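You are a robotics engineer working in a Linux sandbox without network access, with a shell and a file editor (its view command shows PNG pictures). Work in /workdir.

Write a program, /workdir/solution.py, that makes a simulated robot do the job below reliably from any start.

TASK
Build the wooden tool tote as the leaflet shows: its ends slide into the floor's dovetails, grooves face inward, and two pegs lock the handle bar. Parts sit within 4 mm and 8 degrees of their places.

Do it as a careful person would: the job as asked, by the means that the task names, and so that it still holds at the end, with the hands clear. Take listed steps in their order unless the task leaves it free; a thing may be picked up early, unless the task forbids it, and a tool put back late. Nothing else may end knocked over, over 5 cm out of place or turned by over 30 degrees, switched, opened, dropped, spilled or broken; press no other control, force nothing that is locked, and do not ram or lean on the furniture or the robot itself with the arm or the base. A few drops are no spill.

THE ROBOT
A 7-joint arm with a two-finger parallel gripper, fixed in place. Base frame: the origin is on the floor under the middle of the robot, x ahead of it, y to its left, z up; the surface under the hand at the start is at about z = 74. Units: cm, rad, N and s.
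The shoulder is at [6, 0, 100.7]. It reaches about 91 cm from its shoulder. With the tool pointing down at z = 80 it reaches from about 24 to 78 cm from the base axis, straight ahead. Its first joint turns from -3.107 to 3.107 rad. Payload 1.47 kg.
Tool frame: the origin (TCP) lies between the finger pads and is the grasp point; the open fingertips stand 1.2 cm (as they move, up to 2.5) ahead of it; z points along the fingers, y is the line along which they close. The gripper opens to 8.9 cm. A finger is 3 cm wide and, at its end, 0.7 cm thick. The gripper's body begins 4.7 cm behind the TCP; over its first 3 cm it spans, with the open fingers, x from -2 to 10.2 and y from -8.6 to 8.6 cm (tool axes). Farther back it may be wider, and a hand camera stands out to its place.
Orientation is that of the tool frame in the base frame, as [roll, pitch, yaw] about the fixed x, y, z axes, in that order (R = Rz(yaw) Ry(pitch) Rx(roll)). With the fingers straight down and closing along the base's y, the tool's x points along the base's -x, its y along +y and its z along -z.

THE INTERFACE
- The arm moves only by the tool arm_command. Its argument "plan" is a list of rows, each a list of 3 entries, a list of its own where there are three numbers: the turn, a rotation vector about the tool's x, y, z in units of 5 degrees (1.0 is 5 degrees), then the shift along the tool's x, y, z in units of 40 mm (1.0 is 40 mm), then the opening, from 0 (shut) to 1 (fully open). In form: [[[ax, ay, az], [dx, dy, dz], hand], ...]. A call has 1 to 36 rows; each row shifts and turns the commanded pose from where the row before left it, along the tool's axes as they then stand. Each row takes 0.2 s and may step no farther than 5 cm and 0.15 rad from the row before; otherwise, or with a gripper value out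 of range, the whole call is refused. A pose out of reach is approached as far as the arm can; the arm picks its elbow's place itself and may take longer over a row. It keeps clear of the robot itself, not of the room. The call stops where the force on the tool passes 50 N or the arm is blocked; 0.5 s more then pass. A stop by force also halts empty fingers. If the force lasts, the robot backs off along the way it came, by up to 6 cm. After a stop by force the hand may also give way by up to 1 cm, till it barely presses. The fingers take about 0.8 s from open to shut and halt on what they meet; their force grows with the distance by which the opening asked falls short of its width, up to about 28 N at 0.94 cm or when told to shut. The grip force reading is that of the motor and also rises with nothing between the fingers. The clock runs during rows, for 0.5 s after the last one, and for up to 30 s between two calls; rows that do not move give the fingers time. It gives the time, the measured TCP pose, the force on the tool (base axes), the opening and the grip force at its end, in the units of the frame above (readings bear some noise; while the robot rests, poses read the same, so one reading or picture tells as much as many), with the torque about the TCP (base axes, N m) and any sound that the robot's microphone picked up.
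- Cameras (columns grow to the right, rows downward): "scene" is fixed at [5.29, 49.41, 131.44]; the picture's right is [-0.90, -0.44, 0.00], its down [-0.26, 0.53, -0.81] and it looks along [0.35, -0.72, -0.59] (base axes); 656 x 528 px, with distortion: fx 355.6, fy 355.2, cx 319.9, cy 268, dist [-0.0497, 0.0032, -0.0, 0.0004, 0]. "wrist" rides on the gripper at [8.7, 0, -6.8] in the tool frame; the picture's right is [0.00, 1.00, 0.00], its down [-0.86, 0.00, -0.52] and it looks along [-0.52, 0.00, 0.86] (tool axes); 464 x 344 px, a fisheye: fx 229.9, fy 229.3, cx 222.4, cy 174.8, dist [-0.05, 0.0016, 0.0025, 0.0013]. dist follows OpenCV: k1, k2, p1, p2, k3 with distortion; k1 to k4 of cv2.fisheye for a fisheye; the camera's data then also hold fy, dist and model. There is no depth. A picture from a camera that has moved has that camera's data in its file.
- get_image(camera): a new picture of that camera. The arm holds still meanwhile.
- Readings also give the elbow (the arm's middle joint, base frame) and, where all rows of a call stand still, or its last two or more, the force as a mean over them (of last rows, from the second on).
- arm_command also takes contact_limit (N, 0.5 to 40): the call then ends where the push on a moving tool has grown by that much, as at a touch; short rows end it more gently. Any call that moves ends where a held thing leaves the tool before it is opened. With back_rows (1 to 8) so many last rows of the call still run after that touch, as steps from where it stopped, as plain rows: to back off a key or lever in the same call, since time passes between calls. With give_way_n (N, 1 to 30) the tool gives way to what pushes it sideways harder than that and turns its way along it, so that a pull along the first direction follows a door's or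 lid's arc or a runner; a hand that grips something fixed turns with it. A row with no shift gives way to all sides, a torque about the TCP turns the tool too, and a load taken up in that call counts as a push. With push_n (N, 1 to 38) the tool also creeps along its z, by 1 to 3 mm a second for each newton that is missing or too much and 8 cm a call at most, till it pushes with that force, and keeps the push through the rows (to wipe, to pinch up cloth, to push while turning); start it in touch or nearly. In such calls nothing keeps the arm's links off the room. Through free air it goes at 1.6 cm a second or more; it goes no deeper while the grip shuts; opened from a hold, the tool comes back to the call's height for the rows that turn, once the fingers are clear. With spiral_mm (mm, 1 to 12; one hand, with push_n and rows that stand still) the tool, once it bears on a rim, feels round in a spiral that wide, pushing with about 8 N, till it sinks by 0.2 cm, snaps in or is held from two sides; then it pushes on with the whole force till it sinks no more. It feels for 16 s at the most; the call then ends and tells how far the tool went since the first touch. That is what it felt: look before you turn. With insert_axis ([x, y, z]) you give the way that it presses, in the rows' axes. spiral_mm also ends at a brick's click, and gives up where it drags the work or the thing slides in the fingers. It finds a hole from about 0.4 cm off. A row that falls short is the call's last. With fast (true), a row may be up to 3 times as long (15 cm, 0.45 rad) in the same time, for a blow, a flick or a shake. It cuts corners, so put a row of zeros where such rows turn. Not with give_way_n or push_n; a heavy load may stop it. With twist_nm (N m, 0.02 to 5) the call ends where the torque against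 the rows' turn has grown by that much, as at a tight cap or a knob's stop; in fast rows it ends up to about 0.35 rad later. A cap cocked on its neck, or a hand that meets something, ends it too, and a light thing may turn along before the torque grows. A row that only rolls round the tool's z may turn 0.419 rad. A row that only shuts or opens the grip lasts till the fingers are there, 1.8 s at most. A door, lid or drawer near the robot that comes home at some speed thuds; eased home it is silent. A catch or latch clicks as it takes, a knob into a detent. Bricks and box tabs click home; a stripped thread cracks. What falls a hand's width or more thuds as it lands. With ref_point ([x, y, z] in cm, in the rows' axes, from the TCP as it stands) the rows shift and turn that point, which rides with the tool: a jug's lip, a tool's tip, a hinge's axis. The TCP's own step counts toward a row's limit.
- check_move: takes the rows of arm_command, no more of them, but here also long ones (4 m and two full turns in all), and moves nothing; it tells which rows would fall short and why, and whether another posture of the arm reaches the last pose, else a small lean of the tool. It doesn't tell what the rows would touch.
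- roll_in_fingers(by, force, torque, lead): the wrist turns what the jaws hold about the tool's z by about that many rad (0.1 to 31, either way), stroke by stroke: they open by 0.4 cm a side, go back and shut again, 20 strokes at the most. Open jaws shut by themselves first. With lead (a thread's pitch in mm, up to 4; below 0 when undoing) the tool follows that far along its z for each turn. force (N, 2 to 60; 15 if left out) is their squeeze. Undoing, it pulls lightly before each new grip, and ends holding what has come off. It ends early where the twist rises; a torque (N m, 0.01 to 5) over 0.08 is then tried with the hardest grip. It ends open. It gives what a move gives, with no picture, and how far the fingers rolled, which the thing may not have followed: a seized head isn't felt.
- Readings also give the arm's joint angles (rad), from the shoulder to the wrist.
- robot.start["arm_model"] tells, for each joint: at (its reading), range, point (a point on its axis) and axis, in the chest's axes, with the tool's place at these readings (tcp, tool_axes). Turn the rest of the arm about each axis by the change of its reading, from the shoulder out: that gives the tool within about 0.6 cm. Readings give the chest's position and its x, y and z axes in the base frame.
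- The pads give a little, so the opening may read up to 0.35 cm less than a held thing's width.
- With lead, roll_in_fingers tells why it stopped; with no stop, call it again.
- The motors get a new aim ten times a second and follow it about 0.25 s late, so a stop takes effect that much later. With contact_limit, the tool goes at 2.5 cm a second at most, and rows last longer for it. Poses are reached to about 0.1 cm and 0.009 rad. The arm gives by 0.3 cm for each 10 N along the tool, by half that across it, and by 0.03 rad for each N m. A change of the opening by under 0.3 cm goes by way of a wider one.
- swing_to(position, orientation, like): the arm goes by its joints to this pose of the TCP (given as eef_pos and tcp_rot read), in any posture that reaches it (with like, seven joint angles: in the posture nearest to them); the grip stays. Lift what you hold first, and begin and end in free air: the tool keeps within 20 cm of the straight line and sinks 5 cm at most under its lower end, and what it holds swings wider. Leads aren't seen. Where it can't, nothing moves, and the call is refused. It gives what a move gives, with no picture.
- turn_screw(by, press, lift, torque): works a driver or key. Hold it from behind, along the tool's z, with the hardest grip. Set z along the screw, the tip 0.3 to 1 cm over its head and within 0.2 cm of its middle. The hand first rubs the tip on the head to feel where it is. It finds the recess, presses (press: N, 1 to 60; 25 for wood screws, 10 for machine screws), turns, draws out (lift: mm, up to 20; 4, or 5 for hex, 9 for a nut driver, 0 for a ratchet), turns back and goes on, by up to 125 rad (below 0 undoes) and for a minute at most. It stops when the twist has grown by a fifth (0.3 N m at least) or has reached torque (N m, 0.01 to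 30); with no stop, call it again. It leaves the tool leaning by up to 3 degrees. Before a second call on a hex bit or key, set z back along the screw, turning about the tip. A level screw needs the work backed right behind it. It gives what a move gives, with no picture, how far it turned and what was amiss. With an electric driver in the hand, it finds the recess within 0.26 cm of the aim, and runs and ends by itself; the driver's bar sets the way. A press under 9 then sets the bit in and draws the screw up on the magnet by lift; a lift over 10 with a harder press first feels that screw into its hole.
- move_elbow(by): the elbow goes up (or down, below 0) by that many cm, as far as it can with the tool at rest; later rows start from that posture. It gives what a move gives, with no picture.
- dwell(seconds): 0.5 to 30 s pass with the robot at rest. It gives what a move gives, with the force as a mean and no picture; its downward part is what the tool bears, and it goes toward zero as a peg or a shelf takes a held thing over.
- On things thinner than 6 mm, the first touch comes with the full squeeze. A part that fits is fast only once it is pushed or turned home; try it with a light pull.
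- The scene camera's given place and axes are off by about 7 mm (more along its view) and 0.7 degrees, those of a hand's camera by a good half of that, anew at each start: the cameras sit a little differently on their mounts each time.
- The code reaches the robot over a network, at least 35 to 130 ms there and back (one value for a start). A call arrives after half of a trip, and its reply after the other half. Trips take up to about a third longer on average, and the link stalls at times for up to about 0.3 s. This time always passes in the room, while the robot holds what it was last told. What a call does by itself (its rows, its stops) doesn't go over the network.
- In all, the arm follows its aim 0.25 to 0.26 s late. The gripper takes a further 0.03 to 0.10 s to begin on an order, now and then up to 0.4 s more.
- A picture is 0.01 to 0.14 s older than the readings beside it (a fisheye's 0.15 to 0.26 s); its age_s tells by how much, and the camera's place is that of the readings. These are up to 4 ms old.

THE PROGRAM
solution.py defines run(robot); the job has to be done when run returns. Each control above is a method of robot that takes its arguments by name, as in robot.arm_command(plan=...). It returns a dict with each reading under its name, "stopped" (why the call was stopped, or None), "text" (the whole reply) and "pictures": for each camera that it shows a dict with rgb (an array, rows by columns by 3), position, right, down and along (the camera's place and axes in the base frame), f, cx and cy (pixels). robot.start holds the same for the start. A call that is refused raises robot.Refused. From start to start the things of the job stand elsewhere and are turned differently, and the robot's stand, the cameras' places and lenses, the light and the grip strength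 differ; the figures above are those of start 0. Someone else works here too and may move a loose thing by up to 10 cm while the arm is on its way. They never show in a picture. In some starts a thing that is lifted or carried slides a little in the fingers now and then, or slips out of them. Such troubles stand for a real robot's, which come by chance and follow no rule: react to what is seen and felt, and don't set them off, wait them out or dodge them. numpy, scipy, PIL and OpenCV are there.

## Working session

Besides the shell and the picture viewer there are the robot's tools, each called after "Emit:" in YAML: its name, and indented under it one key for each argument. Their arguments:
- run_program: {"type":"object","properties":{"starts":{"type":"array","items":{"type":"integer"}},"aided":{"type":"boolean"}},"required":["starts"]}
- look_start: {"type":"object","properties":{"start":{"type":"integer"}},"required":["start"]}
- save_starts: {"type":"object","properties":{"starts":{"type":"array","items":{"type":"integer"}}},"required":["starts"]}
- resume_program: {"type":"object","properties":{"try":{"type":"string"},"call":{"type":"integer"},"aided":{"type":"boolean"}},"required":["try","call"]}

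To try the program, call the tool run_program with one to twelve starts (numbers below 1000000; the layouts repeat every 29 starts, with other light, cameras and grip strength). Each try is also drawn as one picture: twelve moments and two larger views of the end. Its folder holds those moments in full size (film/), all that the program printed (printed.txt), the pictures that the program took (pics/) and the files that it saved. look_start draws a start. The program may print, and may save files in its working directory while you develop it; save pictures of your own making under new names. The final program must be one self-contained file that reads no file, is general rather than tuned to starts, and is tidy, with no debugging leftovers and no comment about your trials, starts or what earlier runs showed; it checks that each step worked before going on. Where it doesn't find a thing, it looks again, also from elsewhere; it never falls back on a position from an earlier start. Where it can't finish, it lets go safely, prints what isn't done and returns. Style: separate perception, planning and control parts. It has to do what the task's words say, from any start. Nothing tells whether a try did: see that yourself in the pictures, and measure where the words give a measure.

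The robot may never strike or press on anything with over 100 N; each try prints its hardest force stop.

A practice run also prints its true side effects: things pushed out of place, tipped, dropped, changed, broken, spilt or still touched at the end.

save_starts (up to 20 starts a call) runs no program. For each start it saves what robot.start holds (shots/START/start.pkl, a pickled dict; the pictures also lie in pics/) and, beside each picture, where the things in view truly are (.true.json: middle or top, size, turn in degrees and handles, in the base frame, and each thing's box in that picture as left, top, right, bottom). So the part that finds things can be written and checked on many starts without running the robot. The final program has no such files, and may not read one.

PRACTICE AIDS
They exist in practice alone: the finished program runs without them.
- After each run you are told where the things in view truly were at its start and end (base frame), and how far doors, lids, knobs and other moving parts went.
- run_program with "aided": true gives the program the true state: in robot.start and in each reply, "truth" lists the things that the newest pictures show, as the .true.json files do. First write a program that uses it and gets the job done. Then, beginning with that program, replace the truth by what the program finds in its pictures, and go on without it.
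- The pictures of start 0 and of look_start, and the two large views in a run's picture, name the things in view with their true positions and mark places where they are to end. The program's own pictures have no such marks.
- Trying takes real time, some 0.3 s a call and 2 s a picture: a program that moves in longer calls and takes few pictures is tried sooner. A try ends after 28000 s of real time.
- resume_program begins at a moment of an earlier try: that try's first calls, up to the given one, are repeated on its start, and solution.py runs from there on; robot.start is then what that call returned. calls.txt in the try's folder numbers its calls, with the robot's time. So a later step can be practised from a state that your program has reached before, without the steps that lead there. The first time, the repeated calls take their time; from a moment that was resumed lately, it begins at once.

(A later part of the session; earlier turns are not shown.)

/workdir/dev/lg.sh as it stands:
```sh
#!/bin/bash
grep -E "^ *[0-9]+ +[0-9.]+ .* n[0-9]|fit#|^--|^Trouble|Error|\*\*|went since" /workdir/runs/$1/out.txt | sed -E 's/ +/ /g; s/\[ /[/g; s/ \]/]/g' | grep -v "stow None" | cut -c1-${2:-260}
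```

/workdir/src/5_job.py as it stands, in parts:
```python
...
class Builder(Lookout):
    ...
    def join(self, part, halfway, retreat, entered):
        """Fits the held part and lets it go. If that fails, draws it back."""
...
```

Emit:
run_program:
  starts: [112,113,114,115,116,117,118,119,120,121,122,136]

```text
start 112: the program ran to its end; ended at 697 s after 245 calls; force stops 0; side effects: none; picture: runs/027_start112/film.png
truly, at the start (base frame, cm): tote end middle [23.0, 44.2, 82.4], turned -45.0 degrees; tote side middle [52.3, 7.1, 78.8], turned -45.0 degrees; oak peg middle [64.0, 21.6, 78.1], turned -45.0 degrees; tote end middle [18.2, 49.0, 82.4], turned 135.0 degrees; tote side middle [56.7, 11.5, 78.8], turned 135.0 degrees; oak peg middle [68.2, 17.3, 78.1], turned -45.0 degrees; tote divider middle [13.4, 53.7, 78.0], turned -45.0 degrees; tote divider middle [32.2, 56.9, 78.0], turned -45.0 degrees; tote divider middle [26.9, 62.2, 78.0], turned -45.0 degrees; oak handle bar middle [50.4, 43.3, 77.4], turned -45.0 degrees; tote floor middle [42.1, 35.0, 76.1], turned -45.0 degrees; tote board middle [42.1, 35.0, 75.8], turned -45.0 degrees
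truly, at the end (base frame, cm): tote end middle [50.3, 26.9, 83.4], turned -45.0 degrees; tote side middle [38.0, 31.0, 79.1], turned -45.0 degrees; oak peg middle [51.1, 26.0, 88.2], turned -45.0 degrees; tote end middle [33.9, 43.1, 83.4], turned 135.0 degrees; tote side middle [46.0, 39.1, 79.1], turned 135.0 degrees; oak peg middle [32.9, 44.1, 88.2], turned -45.0 degrees; tote divider middle [38.1, 38.9, 79.8], turned -45.0 degrees; tote divider middle [46.0, 31.2, 79.8], turned -45.0 degrees; tote divider middle [42.1, 35.0, 79.8], turned -45.0 degrees; oak handle bar middle [42.1, 35.1, 87.9], turned -45.0 degrees; tote floor middle [42.1, 35.0, 76.1], turned -45.0 degrees; tote board middle [42.1, 35.0, 75.8], turned -45.0 degrees; tote leaflet middle [64.3, 55.7, 87.3], turned -51.0 degrees
The tote is built.

start 113: the program ran to its end; ended at 703 s after 245 calls; force stops 0; side effects: none; picture: runs/027_start113/film.png
truly, at the start (base frame, cm): tote end middle [37.5, 20.0, 82.4], turned -90.0 degrees; tote side middle [32.0, -27.0, 78.8], turned -90.0 degrees; oak peg middle [50.5, -25.0, 78.1], turned -90.0 degrees; tote end middle [37.5, 26.8, 82.4], turned 90.0 degrees; tote side middle [38.2, -27.0, 78.8], turned 90.0 degrees; oak peg middle [50.5, -31.0, 78.1], turned -90.0 degrees; tote divider middle [37.5, 33.5, 78.0], turned -90.0 degrees; tote divider middle [53.0, 22.5, 78.0], turned -90.0 degrees; tote divider middle [53.0, 30.0, 78.0], turned -90.0 degrees; oak handle bar middle [56.3, 0.0, 77.4], turned -90.0 degrees; tote floor middle [44.5, 0.0, 76.1], turned -90.0 degrees; tote board middle [44.5, 0.0, 75.8], turned -90.0 degrees; tote leaflet middle [71.9, 6.2, 87.3], turned -88.0 degrees
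truly, at the end (base frame, cm): tote end middle [44.5, -11.5, 83.4], turned -90.0 degrees; tote side middle [38.8, 0.0, 79.1], turned -90.0 degrees; oak peg middle [44.4, -12.8, 88.2], turned -90.0 degrees; tote end middle [44.5, 11.5, 83.4], turned 90.0 degrees; tote side middle [50.2, 0.0, 79.1], turned 90.0 degrees; oak peg middle [44.6, 12.9, 88.2], turned -90.0 degrees; tote divider middle [44.5, 5.5, 79.8], turned -90.0 degrees; tote divider middle [44.5, -5.5, 79.8], turned -90.0 degrees; tote divider middle [44.5, 0.0, 79.8], turned -90.0 degrees; oak handle bar middle [44.5, 0.0, 87.9], turned -90.0 degrees; tote floor middle [44.5, 0.0, 76.1], turned -90.0 degrees; tote board middle [44.5, 0.0, 75.8], turned -90.0 degrees; tote leaflet middle [71.9, 6.2, 87.3], turned -88.0 degrees
The tote is built.

start 114: the program ran to its end; ended at 687 s after 248 calls; force stops 0; side effects: none; picture: runs/027_start114/film.png
truly, at the start (base frame, cm): tote end middle [19.4, 47.7, 82.4], turned -45.0 degrees; tote side middle [48.8, 10.6, 78.8], turned -45.0 degrees; oak peg middle [60.5, 25.1, 78.1], turned -45.0 degrees; tote end middle [14.6, 52.5, 82.4], turned 135.0 degrees; tote side middle [53.2, 15.0, 78.8], turned 135.0 degrees; oak peg middle [64.7, 20.9, 78.1], turned -45.0 degrees; tote divider middle [9.9, 57.3, 78.0], turned -45.0 degrees; tote divider middle [28.6, 60.5, 78.0], turned -45.0 degrees; tote divider middle [23.3, 65.8, 78.0], turned -45.0 degrees; oak handle bar middle [46.9, 46.9, 77.4], turned -45.0 degrees; tote floor middle [38.5, 38.5, 76.1], turned -45.0 degrees; tote board middle [38.5, 38.5, 75.8], turned -45.0 degrees; tote leaflet middle [66.0, 51.4, 87.3], turned -46.0 degrees
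truly, at the end (base frame, cm): tote end middle [46.7, 30.4, 83.4], turned -45.0 degrees; tote side middle [34.5, 34.5, 79.1], turned -45.0 degrees; oak peg middle [47.6, 29.4, 88.2], turned -45.0 degrees; tote end middle [30.4, 46.7, 83.4], turned 135.0 degrees; tote side middle [42.6, 42.5, 79.1], turned 135.0 degrees; oak peg middle [29.5, 47.5, 88.2], turned -45.0 degrees; tote divider middle [34.8, 42.5, 79.8], turned -45.0 degrees; tote divider middle [42.5, 34.6, 79.8], turned -45.0 degrees; tote divider middle [38.6, 38.5, 79.8], turned -45.0 degrees; oak handle bar middle [38.5, 38.4, 87.9], turned -45.0 degrees; tote floor middle [38.6, 38.6, 76.1], turned -45.0 degrees; tote board middle [38.5, 38.5, 75.8], turned -45.0 degrees; tote leaflet middle [66.0, 51.4, 87.3], turned -46.0 degrees
The tote is built.

start 115: the program ran to its end; ended at 712 s after 245 calls; force stops 0; side effects: none; picture: runs/027_start115/film.png
truly, at the start (base frame, cm): tote end middle [19.4, 47.7, 82.4], turned -45.0 degrees; tote side middle [48.8, 10.6, 78.8], turned -45.0 degrees; oak peg middle [60.5, 25.1, 78.1], turned -45.0 degrees; tote end middle [14.6, 52.5, 82.4], turned 135.0 degrees; tote side middle [53.2, 15.0, 78.8], turned 135.0 degrees; oak peg middle [64.7, 20.9, 78.1], turned -45.0 degrees; tote divider middle [9.9, 57.3, 78.0], turned -45.0 degrees; tote divider middle [28.6, 60.5, 78.0], turned -45.0 degrees; tote divider middle [23.3, 65.8, 78.0], turned -45.0 degrees; oak handle bar middle [46.9, 46.9, 77.4], turned -45.0 degrees; tote floor middle [38.5, 38.5, 76.1], turned -45.0 degrees; tote board middle [38.5, 38.5, 75.8], turned -45.0 degrees; tote leaflet middle [65.7, 51.8, 87.3], turned -42.0 degrees
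truly, at the end (base frame, cm): tote end middle [46.8, 30.5, 83.4], turned -45.0 degrees; tote side middle [34.6, 34.6, 79.1], turned -45.0 degrees; oak peg middle [47.7, 29.6, 88.2], turned -45.0 degrees; tote end middle [30.4, 46.7, 83.4], turned 135.0 degrees; tote side middle [42.6, 42.6, 79.1], turned 135.0 degrees; oak peg middle [29.4, 47.6, 88.2], turned -44.0 degrees; tote divider middle [34.7, 42.5, 79.8], turned -45.0 degrees; tote divider middle [42.5, 34.7, 79.8], turned -45.0 degrees; tote divider middle [38.7, 38.6, 79.8], turned -45.0 degrees; oak handle bar middle [38.6, 38.6, 87.9], turned -45.0 degrees; tote floor middle [38.6, 38.5, 76.1], turned -45.0 degrees; tote board middle [38.5, 38.5, 75.8], turned -45.0 degrees; tote leaflet middle [65.7, 51.8, 87.3], turned -42.0 degrees
The tote is built.

start 116: the program ran to its end; ended at 701 s after 250 calls; force stops 0; side effects: none; picture: runs/027_start116/film.png
truly, at the start (base frame, cm): tote end middle [37.5, 20.0, 82.4], turned -90.0 degrees; tote side middle [32.0, -27.0, 78.8], turned -90.0 degrees; oak peg middle [50.5, -25.0, 78.1], turned -90.0 degrees; tote end middle [37.5, 26.8, 82.4], turned 90.0 degrees; tote side middle [38.2, -27.0, 78.8], turned 90.0 degrees; oak peg middle [50.5, -31.0, 78.1], turned -90.0 degrees; tote divider middle [37.5, 33.5, 78.0], turned -90.0 degrees; tote divider middle [53.0, 22.5, 78.0], turned -90.0 degrees; tote divider middle [53.0, 30.0, 78.0], turned -90.0 degrees; oak handle bar middle [56.3, 0.0, 77.4], turned -90.0 degrees; tote floor middle [44.5, 0.0, 76.1], turned -90.0 degrees; tote board middle [44.5, 0.0, 75.8], turned -90.0 degrees; tote leaflet middle [73.9, -9.0, 87.3], turned -97.0 degrees
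truly, at the end (base frame, cm): tote end middle [44.5, -11.5, 83.4], turned -90.0 degrees; tote side middle [38.8, 0.0, 79.1], turned -90.0 degrees; oak peg middle [44.5, -12.8, 88.2], turned -90.0 degrees; tote end middle [44.4, 11.5, 83.4], turned 90.0 degrees; tote side middle [50.1, 0.1, 79.1], turned 90.0 degrees; oak peg middle [44.4, 13.0, 88.2], turned -89.0 degrees; tote divider middle [44.5, 5.5, 79.8], turned -90.0 degrees; tote divider middle [44.5, -5.5, 79.8], turned -90.0 degrees; tote divider middle [44.5, 0.0, 79.8], turned -90.0 degrees; oak handle bar middle [44.5, 0.1, 87.9], turned -90.0 degrees; tote floor middle [44.6, 0.0, 76.1], turned -90.0 degrees; tote board middle [44.5, 0.0, 75.8], turned -90.0 degrees; tote leaflet middle [73.9, -9.0, 87.3], turned -97.0 degrees
The tote is built.

start 117: the program ran to its end; ended at 678 s after 251 calls; force stops 0; side effects: none; picture: runs/027_start117/film.png
truly, at the start (base frame, cm): tote end middle [23.0, 44.2, 82.4], turned -45.0 degrees; tote side middle [52.3, 7.1, 78.8], turned -45.0 degrees; oak peg middle [64.0, 21.6, 78.1], turned -45.0 degrees; tote end middle [18.2, 49.0, 82.4], turned 135.0 degrees; tote side middle [56.7, 11.5, 78.8], turned 135.0 degrees; oak peg middle [68.2, 17.3, 78.1], turned -45.0 degrees; tote divider middle [13.4, 53.7, 78.0], turned -45.0 degrees; tote divider middle [32.2, 56.9, 78.0], turned -45.0 degrees; tote divider middle [26.9, 62.2, 78.0], turned -45.0 degrees; oak handle bar middle [50.4, 43.3, 77.4], turned -45.0 degrees; tote floor middle [42.1, 35.0, 76.1], turned -45.0 degrees; tote board middle [42.1, 35.0, 75.8], turned -45.0 degrees
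truly, at the end (base frame, cm): tote end middle [50.3, 26.9, 83.4], turned -45.0 degrees; tote side middle [38.1, 31.0, 79.1], turned -45.0 degrees; oak peg middle [51.3, 26.0, 88.2], turned -45.0 degrees; tote end middle [33.9, 43.1, 83.4], turned 135.0 degrees; tote side middle [46.0, 39.1, 79.1], turned 135.0 degrees; oak peg middle [33.0, 44.0, 88.2], turned -45.0 degrees; tote divider middle [38.2, 39.0, 79.8], turned -44.0 degrees; tote divider middle [46.0, 31.2, 79.8], turned -44.0 degrees; tote divider middle [42.1, 35.1, 79.8], turned -44.0 degrees; oak handle bar middle [42.1, 35.1, 87.9], turned -45.0 degrees; tote floor middle [42.1, 35.0, 76.1], turned -45.0 degrees; tote board middle [42.1, 35.0, 75.8], turned -45.0 degrees; tote leaflet middle [63.5, 52.2, 87.3], turned -47.0 degrees
The tote is built.

start 118: the program ran to its end; ended at 714 s after 250 calls; force stops 0; side effects: none; picture: runs/027_start118/film.png
truly, at the start (base frame, cm): tote end middle [19.4, 47.7, 82.4], turned -45.0 degrees; tote side middle [48.8, 10.6, 78.8], turned -45.0 degrees; oak peg middle [60.5, 25.1, 78.1], turned -45.0 degrees; tote end middle [14.6, 52.5, 82.4], turned 135.0 degrees; tote side middle [53.2, 15.0, 78.8], turned 135.0 degrees; oak peg middle [64.7, 20.9, 78.1], turned -45.0 degrees; tote divider middle [9.9, 57.3, 78.0], turned -45.0 degrees; tote divider middle [28.6, 60.5, 78.0], turned -45.0 degrees; tote divider middle [23.3, 65.8, 78.0], turned -45.0 degrees; oak handle bar middle [46.9, 46.9, 77.4], turned -45.0 degrees; tote floor middle [38.5, 38.5, 76.1], turned -45.0 degrees; tote board middle [38.5, 38.5, 75.8], turned -45.0 degrees
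truly, at the end (base frame, cm): tote end middle [46.9, 30.5, 83.4], turned -45.0 degrees; tote side middle [34.6, 34.6, 79.1], turned -44.0 degrees; oak peg middle [47.7, 29.6, 88.2], turned -45.0 degrees; tote end middle [30.4, 46.7, 83.4], turned 135.0 degrees; tote side middle [42.6, 42.7, 79.1], turned 135.0 degrees; oak peg middle [29.5, 47.7, 88.2], turned -45.0 degrees; tote divider middle [34.6, 42.5, 79.8], turned -45.0 degrees; tote divider middle [42.5, 34.8, 79.8], turned -45.0 degrees; tote divider middle [38.6, 38.7, 79.8], turned -45.0 degrees; oak handle bar middle [38.6, 38.6, 87.9], turned -45.0 degrees; tote floor middle [38.6, 38.5, 76.1], turned -45.0 degrees; tote board middle [38.5, 38.5, 75.8], turned -45.0 degrees; tote leaflet middle [53.9, 65.9, 87.3], turned -55.0 degrees
The tote is built.

start 119: the program ran to its end; ended at 704 s after 246 calls; force stops 0; side effects: none; picture: runs/027_start119/film.png
truly, at the start (base frame, cm): tote end middle [37.5, 30.0, 82.4], turned -90.0 degrees; tote side middle [32.0, -17.0, 78.8], turned -90.0 degrees; oak peg middle [50.5, -15.0, 78.1], turned -90.0 degrees; tote end middle [37.5, 36.8, 82.4], turned 90.0 degrees; tote side middle [38.2, -17.0, 78.8], turned 90.0 degrees; oak peg middle [50.5, -21.0, 78.1], turned -90.0 degrees; tote divider middle [37.5, 43.5, 78.0], turned -90.0 degrees; tote divider middle [53.0, 32.5, 78.0], turned -90.0 degrees; tote divider middle [53.0, 40.0, 78.0], turned -90.0 degrees; oak handle bar middle [56.3, 10.0, 77.4], turned -90.0 degrees; tote floor middle [44.5, 10.0, 76.1], turned -90.0 degrees; tote board middle [44.5, 10.0, 75.8], turned -90.0 degrees
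truly, at the end (base frame, cm): tote end middle [44.5, -1.5, 83.4], turned -90.0 degrees; tote side middle [38.8, 10.1, 79.1], turned -90.0 degrees; oak peg middle [44.6, -2.8, 88.2], turned -90.0 degrees; tote end middle [44.4, 21.6, 83.4], turned 90.0 degrees; tote side middle [50.2, 10.1, 79.1], turned 90.0 degrees; oak peg middle [44.5, 22.8, 88.2], turned -90.0 degrees; tote divider middle [44.3, 15.6, 79.8], turned -90.0 degrees; tote divider middle [44.4, 4.6, 79.8], turned -90.0 degrees; tote divider middle [44.4, 10.1, 79.8], turned -90.0 degrees; oak handle bar middle [44.5, 10.1, 87.9], turned -90.0 degrees; tote floor middle [44.6, 10.0, 76.1], turned -90.0 degrees; tote board middle [44.5, 10.0, 75.8], turned -90.0 degrees; tote leaflet middle [74.5, 6.2, 87.3], turned -93.0 degrees
The tote is built.

start 120: the program ran to its end; ended at 685 s after 252 calls; force stops 0; side effects: none; picture: runs/027_start120/film.png
truly, at the start (base frame, cm): tote end middle [15.9, 58.3, 82.4], turned -45.0 degrees; tote side middle [45.3, 21.2, 78.8], turned -45.0 degrees; oak peg middle [56.9, 35.7, 78.1], turned -45.0 degrees; tote end middle [11.1, 63.1, 82.4], turned 135.0 degrees; tote side middle [49.6, 25.6, 78.8], turned 135.0 degrees; oak peg middle [61.2, 31.5, 78.1], turned -45.0 degrees; tote divider middle [6.4, 67.9, 78.0], turned -45.0 degrees; tote divider middle [25.1, 71.1, 78.0], turned -45.0 degrees; tote divider middle [19.8, 76.4, 78.0], turned -45.0 degrees; oak handle bar middle [43.3, 57.5, 77.4], turned -45.0 degrees; tote floor middle [35.0, 49.1, 76.1], turned -45.0 degrees; tote board middle [35.0, 49.1, 75.8], turned -45.0 degrees
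truly, at the end (base frame, cm): tote end middle [43.2, 41.2, 83.4], turned -45.0 degrees; tote side middle [31.1, 45.2, 79.1], turned -45.0 degrees; oak peg middle [44.1, 40.2, 88.2], turned -45.0 degrees; tote end middle [26.8, 57.3, 83.4], turned 135.0 degrees; tote side middle [39.0, 53.3, 79.1], turned 135.0 degrees; oak peg middle [25.9, 58.3, 88.2], turned -45.0 degrees; tote divider middle [31.1, 53.2, 79.8], turned -44.0 degrees; tote divider middle [38.9, 45.3, 79.8], turned -44.0 degrees; tote divider middle [35.0, 49.2, 79.8], turned -44.0 degrees; oak handle bar middle [35.0, 49.2, 87.9], turned -45.0 degrees; tote floor middle [35.0, 49.2, 76.1], turned -45.0 degrees; tote board middle [35.0, 49.1, 75.8], turned -45.0 degrees; tote leaflet middle [57.7, 65.9, 87.3], turned -42.0 degrees
The tote is built.

start 121: the program ran to its end; ended at 718 s after 263 calls; force stops 0; side effects: none; picture: runs/027_start121/film.png
truly, at the start (base frame, cm): tote end middle [15.9, 44.2, 82.4], turned -45.0 degrees; tote side middle [45.3, 7.1, 78.8], turned -45.0 degrees; oak peg middle [56.9, 21.6, 78.1], turned -45.0 degrees; tote end middle [11.1, 49.0, 82.4], turned 135.0 degrees; tote side middle [49.6, 11.5, 78.8], turned 135.0 degrees; oak peg middle [61.2, 17.3, 78.1], turned -45.0 degrees; tote divider middle [6.4, 53.7, 78.0], turned -45.0 degrees; tote divider middle [25.1, 56.9, 78.0], turned -45.0 degrees; tote divider middle [19.8, 62.2, 78.0], turned -45.0 degrees; oak handle bar middle [43.3, 43.3, 77.4], turned -45.0 degrees; tote floor middle [35.0, 35.0, 76.1], turned -45.0 degrees; tote board middle [35.0, 35.0, 75.8], turned -45.0 degrees; tote leaflet middle [48.6, 59.7, 87.3], turned -46.0 degrees
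truly, at the end (base frame, cm): tote end middle [43.3, 27.0, 83.4], turned -45.0 degrees; tote side middle [31.0, 31.0, 79.1], turned -44.0 degrees; oak peg middle [44.2, 26.0, 88.2], turned -45.0 degrees; tote end middle [26.8, 43.0, 83.4], turned 135.0 degrees; tote side middle [39.0, 39.1, 79.1], turned 136.0 degrees; oak peg middle [25.9, 44.0, 88.2], turned -45.0 degrees; tote divider middle [31.1, 38.9, 79.8], turned -45.0 degrees; tote divider middle [39.0, 31.3, 79.8], turned -45.0 degrees; tote divider middle [35.1, 35.1, 79.8], turned -45.0 degrees; oak handle bar middle [35.0, 35.0, 87.9], turned -45.0 degrees; tote floor middle [35.0, 35.0, 76.1], turned -45.0 degrees; tote board middle [35.0, 35.0, 75.8], turned -45.0 degrees; tote leaflet middle [48.6, 59.7, 87.3], turned -46.0 degrees
The tote is built.

start 122: the program ran to its end; ended at 690 s after 244 calls; force stops 0; side effects: none; picture: runs/027_start122/film.png
truly, at the start (base frame, cm): tote end middle [37.5, 20.0, 82.4], turned -90.0 degrees; tote side middle [32.0, -27.0, 78.8], turned -90.0 degrees; oak peg middle [50.5, -25.0, 78.1], turned -90.0 degrees; tote end middle [37.5, 26.8, 82.4], turned 90.0 degrees; tote side middle [38.2, -27.0, 78.8], turned 90.0 degrees; oak peg middle [50.5, -31.0, 78.1], turned -90.0 degrees; tote divider middle [37.5, 33.5, 78.0], turned -90.0 degrees; tote divider middle [53.0, 22.5, 78.0], turned -90.0 degrees; tote divider middle [53.0, 30.0, 78.0], turned -90.0 degrees; oak handle bar middle [56.3, 0.0, 77.4], turned -90.0 degrees; tote floor middle [44.5, 0.0, 76.1], turned -90.0 degrees; tote board middle [44.5, 0.0, 75.8], turned -90.0 degrees; tote leaflet middle [71.2, 5.9, 87.3], turned -91.0 degrees
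truly, at the end (base frame, cm): tote end middle [44.6, -11.5, 83.4], turned -90.0 degrees; tote side middle [38.9, 0.0, 79.1], turned -90.0 degrees; oak peg middle [44.6, -12.8, 88.2], turned -90.0 degrees; tote end middle [44.5, 11.6, 83.4], turned 90.0 degrees; tote side middle [50.2, 0.1, 79.1], turned 90.0 degrees; oak peg middle [44.6, 12.9, 88.2], turned -90.0 degrees; tote divider middle [44.6, 5.6, 79.8], turned -89.0 degrees; tote divider middle [44.6, -5.5, 79.8], turned -89.0 degrees; tote divider middle [44.6, 0.0, 79.8], turned -89.0 degrees; oak handle bar middle [44.6, 0.1, 87.9], turned -90.0 degrees; tote floor middle [44.5, 0.0, 76.1], turned -90.0 degrees; tote board middle [44.5, 0.0, 75.8], turned -90.0 degrees; tote leaflet middle [71.2, 5.9, 87.3], turned -91.0 degrees
The tote is built.

start 136: the program ran to its end; ended at 776 s after 273 calls; force stops 0; side effects: none; picture: runs/027_start136/film.png
truly, at the start (base frame, cm): tote end middle [26.5, 47.7, 82.4], turned -45.0 degrees; tote side middle [55.9, 10.6, 78.8], turned -45.0 degrees; oak peg middle [67.5, 25.1, 78.1], turned -45.0 degrees; tote end middle [21.7, 52.5, 82.4], turned 135.0 degrees; tote side middle [60.2, 15.0, 78.8], turned 135.0 degrees; oak peg middle [71.8, 20.9, 78.1], turned -45.0 degrees; tote divider middle [17.0, 57.3, 78.0], turned -45.0 degrees; tote divider middle [35.7, 60.5, 78.0], turned -45.0 degrees; tote divider middle [30.4, 65.8, 78.0], turned -45.0 degrees; oak handle bar middle [36.1, 30.3, 76.2], turned -34.0 degrees
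truly, at the end (base frame, cm): tote end middle [53.8, 30.5, 83.4], turned -45.0 degrees; tote side middle [41.6, 34.7, 79.1], turned -45.0 degrees; oak peg middle [54.7, 29.5, 88.2], turned -45.0 degrees; tote end middle [37.5, 46.8, 83.4], turned 135.0 degrees; tote side middle [49.7, 42.7, 79.1], turned 135.0 degrees; oak peg middle [36.6, 47.7, 88.2], turned -45.0 degrees; tote divider middle [41.8, 42.6, 79.8], turned -45.0 degrees; tote divider middle [49.6, 34.7, 79.8], turned -45.0 degrees; tote divider middle [45.7, 38.6, 79.8], turned -45.0 degrees; oak handle bar middle [45.7, 38.6, 87.9], turned -45.0 degrees; tote floor middle [45.6, 38.6, 76.1], turned -45.0 degrees; tote board middle [45.6, 38.5, 75.8], turned -45.0 degrees; tote leaflet middle [66.5, 62.3, 87.3], turned -39.0 degrees
** search#21 handle bar True mid [ -0.895 -12.632   1.   ] up [-0.  0.  1.] head -169 s0.97 b707  38s
The tote is built.
```

```bash
cd /workdir; ls runs | grep ^027; cp -r src dev/src_027; for k in "first end" "second end" "handle bar" "first peg" "second peg"; do echo "$k"; grep -h "^\*\* review $k" runs/027_start*/out.txt | sed -E 's/.*\[/[/' | tr '\n' ';'; echo; done; grep -c "TAKEN" runs/027*/out.txt; grep -h "^Trouble" runs/027*/out.txt; grep -c "sp=" runs/027*/out.txt
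```

```text
027_start112
027_start113
027_start114
027_start115
027_start116
027_start117
027_start118
027_start119
027_start120
027_start121
027_start122
027_start136
first end
[0.05 0.03 0.01] 0.3;[ 0.07 -0.05  0.01] 0.1;[ 0.08 -0.01  0.  ] 0.3;[0.07 0.14 0.01] 0.2;[ 0.03 -0.07  0.02] 0.1;[0.04 0.09 0.01] 0.4;[0.08 0.18 0.01] 0.4;[ 0.05 -0.01 -0.01] 0.2;[0.02 0.13 0.01] 0.3;[0.05 0.13 0.03] 0.3;[0.04 0.06 0.02] 0.2;[0.03 0.06 0.  ] 0.2;
second end
[-0.01 -0.07  0.01] 0.2;[ 0.   -0.01 -0.  ] 0.1;[ 0.01  0.03 -0.01] 0.3;[-0.03  0.04 -0.01] 0.2;[-0.02 -0.07 -0.  ] 0.2;[-0.03 -0.08 -0.  ] 0.3;[ 0.   -0.04  0.01] 0.2;[-0.05 -0.08  0.01] 0.2;[-0.06 -0.03  0.01] 0.4;[-0.01 -0.15 -0.  ] 0.2;[-0.02 -0.07  0.01] 0.3;[-0.04  0.08  0.01] 0.2;
handle bar
[0.02 0.01 0.  ] 0.2;[0.02 0.01 0.02] 0.4;[ 0.11 -0.09 -0.  ] 0.1;[0.05 0.05 0.01] 0.5;[-0.03 -0.05  0.03] 0.2;[0.01 0.03 0.01] 0.3;[ 0.02  0.06 -0.  ] 0.2;[0.01 0.02 0.  ] 0.1;[0.03 0.03 0.01] 0.2;[ 0.03 -0.05 -0.  ] 0.5;[-0.04  0.06  0.03] 0.2;[0.03 0.02 0.01] 0.2;
first peg
[-0.02 -0.03  0.01] 0.1;[-0.02 -0.1   0.04] 0.2;[ 0.04 -0.12  0.02] 0.3;[-0.02  0.13  0.02] 0.2;[-0.05 -0.03  0.03] 0.1;[0.06 0.07 0.04] 0.0;[-0.01  0.02  0.03] 0.1;[-0.02  0.    0.  ] 0.1;[-0.05  0.   -0.01] 0.2;[0.04 0.05 0.04] 0.1;[-0.03  0.04  0.04] 0.1;[-0.05 -0.05  0.04] 0.1;
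second peg
[-0.08 -0.1   0.02] 0.2;[-0.03  0.01  0.03] 0.1;[ 0.15 -0.1  -0.02] 0.1;[ 0.08 -0.12  0.04] 0.1;[-0.1  -0.13  0.04] 0.1;[ 0.06 -0.13 -0.01] 0.1;[ 0.02 -0.02 -0.01] 0.1;[ 0.06 -0.06  0.01] 0.1;[-0.04  0.    0.  ] 0.1;[ 0.09 -0.16 -0.02] 0.0;[-0.02  0.05  0.03] 0.1;[ 0.09 -0.   -0.02] 0.1;
runs/027_start112/out.txt:0
runs/027_start113/out.txt:0
runs/027_start114/out.txt:0
runs/027_start115/out.txt:0
runs/027_start116/out.txt:0
runs/027_start117/out.txt:0
runs/027_start118/out.txt:0
runs/027_start119/out.txt:0
runs/027_start120/out.txt:0
runs/027_start121/out.txt:0
runs/027_start122/out.txt:0
runs/027_start136/out.txt:0
runs/027_start112/out.txt:0
runs/027_start113/out.txt:0
runs/027_start114/out.txt:0
runs/027_start115/out.txt:0
runs/027_start116/out.txt:1
runs/027_start117/out.txt:0
runs/027_start118/out.txt:2
runs/027_start119/out.txt:1
runs/027_start120/out.txt:1
runs/027_start121/out.txt:1
runs/027_start122/out.txt:0
runs/027_start136/out.txt:0
```

```bash
cd /workdir/dev; cat > t_err.py <<'E'
"""Errors of the final truth (pasted rows: yaw, floor, then end side peg end side peg div div div bar) against the nominal seats."""
import numpy as np, sys
NOM={'end':[(11.5,0),(-11.5,0)],'side':[(0,5.61),(0,-5.61)],'peg':[(12.8,0),(-12.8,0)],'div':[(0,0),(5.5,0),(-5.5,0)],'bar':[(0,0)]}
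K='end side peg end side peg div div div bar'.split()
for line in sys.stdin:
    if not line.strip(): continue
    v=[float(x) for x in line.split()]; n,yaw=v[:2]; p=np.array(v[2:]).reshape(-1,2); f=p[-1]
    a=np.radians(yaw); R=np.array([[np.cos(a),np.sin(a)],[-np.sin(a),np.cos(a)]])
    e={}
    for k,q in zip(K,p): e[k]=max(e.get(k,0),min(np.linalg.norm(R@(q-f)-m) for m in NOM[k]))
    print(int(n),' '.join('%s %.2f'%x for x in e.items()),' max %.2f'%max(e.values()))
E
python3 t_err.py <<'E'
112 -45 50.3 26.9 38.0 31.0 51.1 26.0 33.9 43.1 46.0 39.1 32.9 44.1 38.1 38.9 46.0 31.2 42.1 35.0 42.1 35.1 42.1 35.0
113 -90 44.5 -11.5 38.8 0 44.4 -12.8 44.5 11.5 50.2 0 44.6 12.9 44.5 5.5 44.5 -5.5 44.5 0 44.5 0 44.5 0
114 -45 46.7 30.4 34.5 34.5 47.6 29.4 30.4 46.7 42.6 42.5 29.5 47.5 34.8 42.5 42.5 34.6 38.6 38.5 38.5 38.4 38.6 38.6
115 -45 46.8 30.5 34.6 34.6 47.7 29.6 30.4 46.7 42.6 42.6 29.4 47.6 34.7 42.5 42.5 34.7 38.7 38.6 38.6 38.6 38.6 38.5
116 -90 44.5 -11.5 38.8 0 44.5 -12.8 44.4 11.5 50.1 0.1 44.4 13.0 44.5 5.5 44.5 -5.5 44.5 0 44.5 0.1 44.6 0
117 -45 50.3 26.9 38.1 31.0 51.3 26.0 33.9 43.1 46.0 39.1 33.0 44.0 38.2 39.0 46.0 31.2 42.1 35.1 42.1 35.1 42.1 35.0
118 -45 46.9 30.5 34.6 34.6 47.7 29.6 30.4 46.7 42.6 42.7 29.5 47.7 34.6 42.5 42.5 34.8 38.6 38.7 38.6 38.6 38.6 38.5
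119 -90 44.5 -1.5 38.8 10.1 44.6 -2.8 44.4 21.6 50.2 10.1 44.5 22.8 44.3 15.6 44.4 4.6 44.4 10.1 44.5 10.1 44.6 10.0
120 -45 43.2 41.2 31.1 45.2 44.1 40.2 26.8 57.3 39.0 53.3 25.9 58.3 31.1 53.2 38.9 45.3 35.0 49.2 35.0 49.2 35.0 49.2
121 -45 43.3 27.0 31.0 31.0 44.2 26.0 26.8 43.0 39.0 39.1 25.9 44.0 31.1 38.9 39.0 31.3 35.1 35.1 35.0 35.0 35.0 35.0
122 -90 44.6 -11.5 38.9 0 44.6 -12.8 44.5 11.6 50.2 0.1 44.6 12.9 44.6 5.6 44.6 -5.5 44.6 0 44.6 0.1 44.5 0
136 -45 53.8 30.5 41.6 34.7 54.7 29.5 37.5 46.8 49.7 42.7 36.6 47.7 41.8 42.6 49.6 34.7 45.7 38.6 45.7 38.6 45.6 38.6
E
```

```text
112 end 0.08 side 0.15 peg 0.16 div 0.11 bar 0.10  max 0.16
113 end 0.00 side 0.09 peg 0.14 div 0.00 bar 0.00  max 0.14
114 end 0.08 side 0.19 peg 0.16 div 0.11 bar 0.22  max 0.22
115 end 0.15 side 0.14 peg 0.16 div 0.14 bar 0.10  max 0.16
116 end 0.20 side 0.19 peg 0.28 div 0.10 bar 0.14  max 0.28
117 end 0.08 side 0.15 peg 0.16 div 0.11 bar 0.10  max 0.16
118 end 0.21 side 0.24 peg 0.16 div 0.20 bar 0.10  max 0.24
119 end 0.22 side 0.21 peg 0.10 div 0.32 bar 0.14  max 0.32
120 end 0.15 side 0.14 peg 0.07 div 0.11 bar 0.00  max 0.15
121 end 0.21 side 0.14 peg 0.16 div 0.22 bar 0.00  max 0.22
122 end 0.10 side 0.13 peg 0.14 div 0.14 bar 0.14  max 0.14
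136 end 0.08 side 0.19 peg 0.07 div 0.14 bar 0.10  max 0.19
```

```bash
cd /workdir; for k in "first side" "second side" "first divider" "second divider" "third divider"; do echo "$k"; grep -h "^\*\* review $k" runs/02[67]_start*/out.txt | sed -E 's/.*\[//; s/\].*//' | awk '{x+=$1;y+=$2;xx+=$1*$1;yy+=$2*$2;n++; m=sqrt($1*$1+$2*$2); if(m>M)M=m} END{printf "  mean %.2f %.2f sd %.2f %.2f max %.2f n %d\n",x/n,y/n,sqrt(xx/n-x*x/n/n),sqrt(yy/n-y*y/n/n),M,n}'; done; grep -h "^\*\* review" runs/027_start119/out.txt; for r in 116 118 119 120 121; do dev/lg.sh 027_start$r 190 | grep -B2 -A1 "sp=" ; echo; done | cut -c1-190 | head -40
```

```text
first side
  mean -0.09 0.09 sd 0.05 0.06 max 0.23 n 24
second side
  mean 0.01 -0.04 sd 0.04 0.06 max 0.13 n 24
first divider
  mean 0.03 0.05 sd 0.04 0.09 max 0.25 n 24
second divider
  mean 0.01 0.06 sd 0.04 0.07 max 0.19 n 24
third divider
  mean -0.03 -0.03 sd 0.05 0.10 max 0.18 n 24
** review first end [ 0.05 -0.01 -0.01] 0.2
** review second end [-0.05 -0.08  0.01] 0.2
** review first side [-0.11  0.02  0.  ] 0.4
** review second side [-0.04 -0.12 -0.01] 0.3
** review first divider [-0.01  0.1  -0.01] 0.5
** review second divider [-0.03  0.08 -0.01] 0.2
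** review third divider [-0.05 -0.15 -0.01] 0.5
** review handle bar [0.01 0.02 0.  ] 0.1
** review first peg [-0.02  0.    0.  ] 0.1
** review second peg [ 0.06 -0.06  0.01] 0.1
 97 247.7 fit_from_above<join n2 at [2. -5.46 12.07] e[-0.03 0.02 -0.07 | 0 1 -1] F [-0.4 1.2 -1.] M [0.04 -0.03 0.02] w 1.00 co=4 
 98 250.1 slide<fit_from_above n22 at [2.04 -5.43 11.32] e[0.01 0.05 2.03 | 0 1 -1] F [0.4 -0.6 -0.1] M [-0.03 0.01 0.05] w 1.00 co=4.0 stopped in row 9: TOUCH 
 99 259.3 feel_round<slide n1 at [2.06 -5.56 7.02] e[0.03 -0.08 -4.30 | 2 1 -1] F [1. 1.4 2.4] M [0.05 -0.23 0.02] w 1.00 pu=3 sp=3.0 in=[-0.01, -0.0, 1.0] {'the tool went since the first to
100 265.6 slide<fit_from_above n29 at [2.02 -5.6 9.22] e[-0.01 -0.12 -0.07 | -6 4 -3] F [-0.9 1. -0.9] M [-0.01 -0.01 0.] w 1.00 co=4.0 

 96 248.6 fit_from_above<join n2 at [1.98 -5.5 11.98] e[0.05 0.02 -0.08 | 2 1 0] F [0.3 0.1 -0.6] M [-0.03 0.01 -0.02] w 1.01 co=4 
 97 251.3 slide<fit_from_above n23 at [1.93 -5.52 11.18] e[-0.01 0.01 1.97 | 2 1 0] F [0.8 -0.4 -0.2] M [-0.02 -0.02 0.02] w 1.01 co=4.0 stopped in row 11: TOUCH 
 98 260.9 feel_round<slide n1 at [1.99 -5.49 6.94] e[0.05 0.04 -4.24 | -7 1 2] F [0.4 -0.4 -0.4] M [0.01 0.06 -0.] w 1.01 pu=3 sp=3.0 in=[-0.0, 0.0, 1.0] stopped in row 1: it sank and bears 
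 99 267.2 slide<fit_from_above n29 at [2. -5.41 9.28] e[0.07 0.11 0.07 | -7 1 2] F [-0.1 -0.1 -1.4] M [-0.02 -0.02 0.] w 1.01 co=4.0 
--
134 377.3 fit_from_above<join n3 at [0.06 0.22 14.13] e[-0.05 0.10 -0.00 | -0 3 -1] F [0.2 0.4 1.1] M [-0.02 0.01 0.01] w 0.81 co=4 
135 380.1 slide<fit_from_above n35 at [0.07 0.21 13.31] e[-0.04 0.08 5.48 | -1 3 -1] F [0.4 0.1 -0.5] M [-0.05 0.01 -0.03] w 0.81 co=4.0 stopped in row 11: TOUCH 
136 404.7 feel_round<slide n1 at [-0.08 0.12 7.75] e[-0.19 -0.00 -5.56 | 1 2 -4] F [1.6 -2.9 3.7] M [0.04 -0.06 -0.03] w 0.81 pu=3 sp=3.0 in=[-0.0, -0.0, 1.0] {'the tool went since the first
137 405.9 slide<fit_from_above n3 at [-0.04 0.15 7.75] e[-0.15 0.03 -0.08 | -1 5 0] F [-1.8 -2.5 1.3] M [0.04 0.02 0.01] w 0.81 co=4.0 

148 421.8 fit_from_above<join n3 at [-5.42 -3.29 13.86] e[0.02 -0.04 0.04 | -5 -0 -4] F [0.3 -0.3 0.1] M [0.01 -0.02 -0.01] w 0.82 co=4 
149 425.3 slide<fit_from_above n34 at [-5.52 -3.27 12.85] e[-0.08 -0.02 5.33 | -1 -0 1] F [-0.2 -1.2 -0.8] M [-0.02 -0.01 -0.01] w 0.82 co=4.0 stopped in row 15: TOUCH 
150 439.7 feel_round<slide n1 at [-5.48 -3.52 7.38] e[-0.04 -0.26 -5.47 | 2 -2 -10] F [-0.3 0.8 1.3] M [0.04 -0.04 -0.03] w 0.82 pu=3 sp=3.0 in=[-0.5, -0.0, 0.87] stopped in row 1: it sank a
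151 441.1 slide<fit_from_above n4 at [-5.48 -3.31 7.44] e[-0.03 -0.05 -0.08 | 0 -2 -4] F [-0.7 -1.1 -0.2] M [-0.04 -0. -0.04] w 0.82 co=4.0 

150 411.5 fit_from_above<join n2 at [-5.57 -3.01 13.81] e[-0.08 0.04 -0.00 | 0 3 4] F [0.6 -0.5 0.1] M [0.01 0.01 0.02] w 0.82 co=4 
151 414.6 slide<fit_from_above n33 at [-5.52 -2.97 12.9] e[-0.04 0.08 5.39 | 0 2 3] F [0.4 0.6 0.4] M [0.01 -0.03 0.01] w 0.82 co=4.0 stopped in row 13: TOUCH 
152 423.2 feel_round<slide n1 at [-5.48 -3.09 7.78] e[0.00 -0.04 -5.12 | -30 2 4] F [-1. 0.3 -0.4] M [0.01 0.01 -0.01] w 0.82 pu=3 sp=3.0 in=[-0.5, -0.0, 0.87] {'the tool went since the firs
153 425.6 slide<fit_from_above n9 at [-5.54 -3.05 7.48] e[-0.05 0.00 -0.03 | 3 4 2] F [-0.2 -0.2 -0.3] M [-0.01 -0.01 -0.05] w 0.82 co=4.0 

 97 247.5 fit_from_above<join n3 at [1.91 -5.49 12.14] e[0.01 0.04 -0.05 | -1 0 -0] F [-1. 0.7 -1.] M [-0.04 -0.04 0.] w 0.99 co=4 
 98 250.4 slide<fit_from_above n23 at [1.84 -5.54 11.31] e[-0.05 -0.01 1.97 | -2 -1 -0] F [0.2 -0.5 -0.9] M [-0.01 -0.02 -0.04] w 0.99 co=4.0 stopped in row 11: TOUCH 
 99 263.8 feel_round<slide n1 at [1.86 -5.51 7.04] e[-0.03 0.01 -4.27 | -6 -1 -0] F [-0.3 -0.4 0.] M [0.01 -0.13 -0.02] w 0.99 pu=3 sp=3.0 in=[0.0, 0.0, 1.0] stopped in row 1: it sank and be
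100 270.2 slide<fit_from_above n29 at [1.87 -5.47 9.26] e[-0.02 0.06 -0.08 | -4 -1 -0] F [-0.3 -0.8 0.1] M [-0.03 0.04 -0.03] w 0.99 co=4.0 
```

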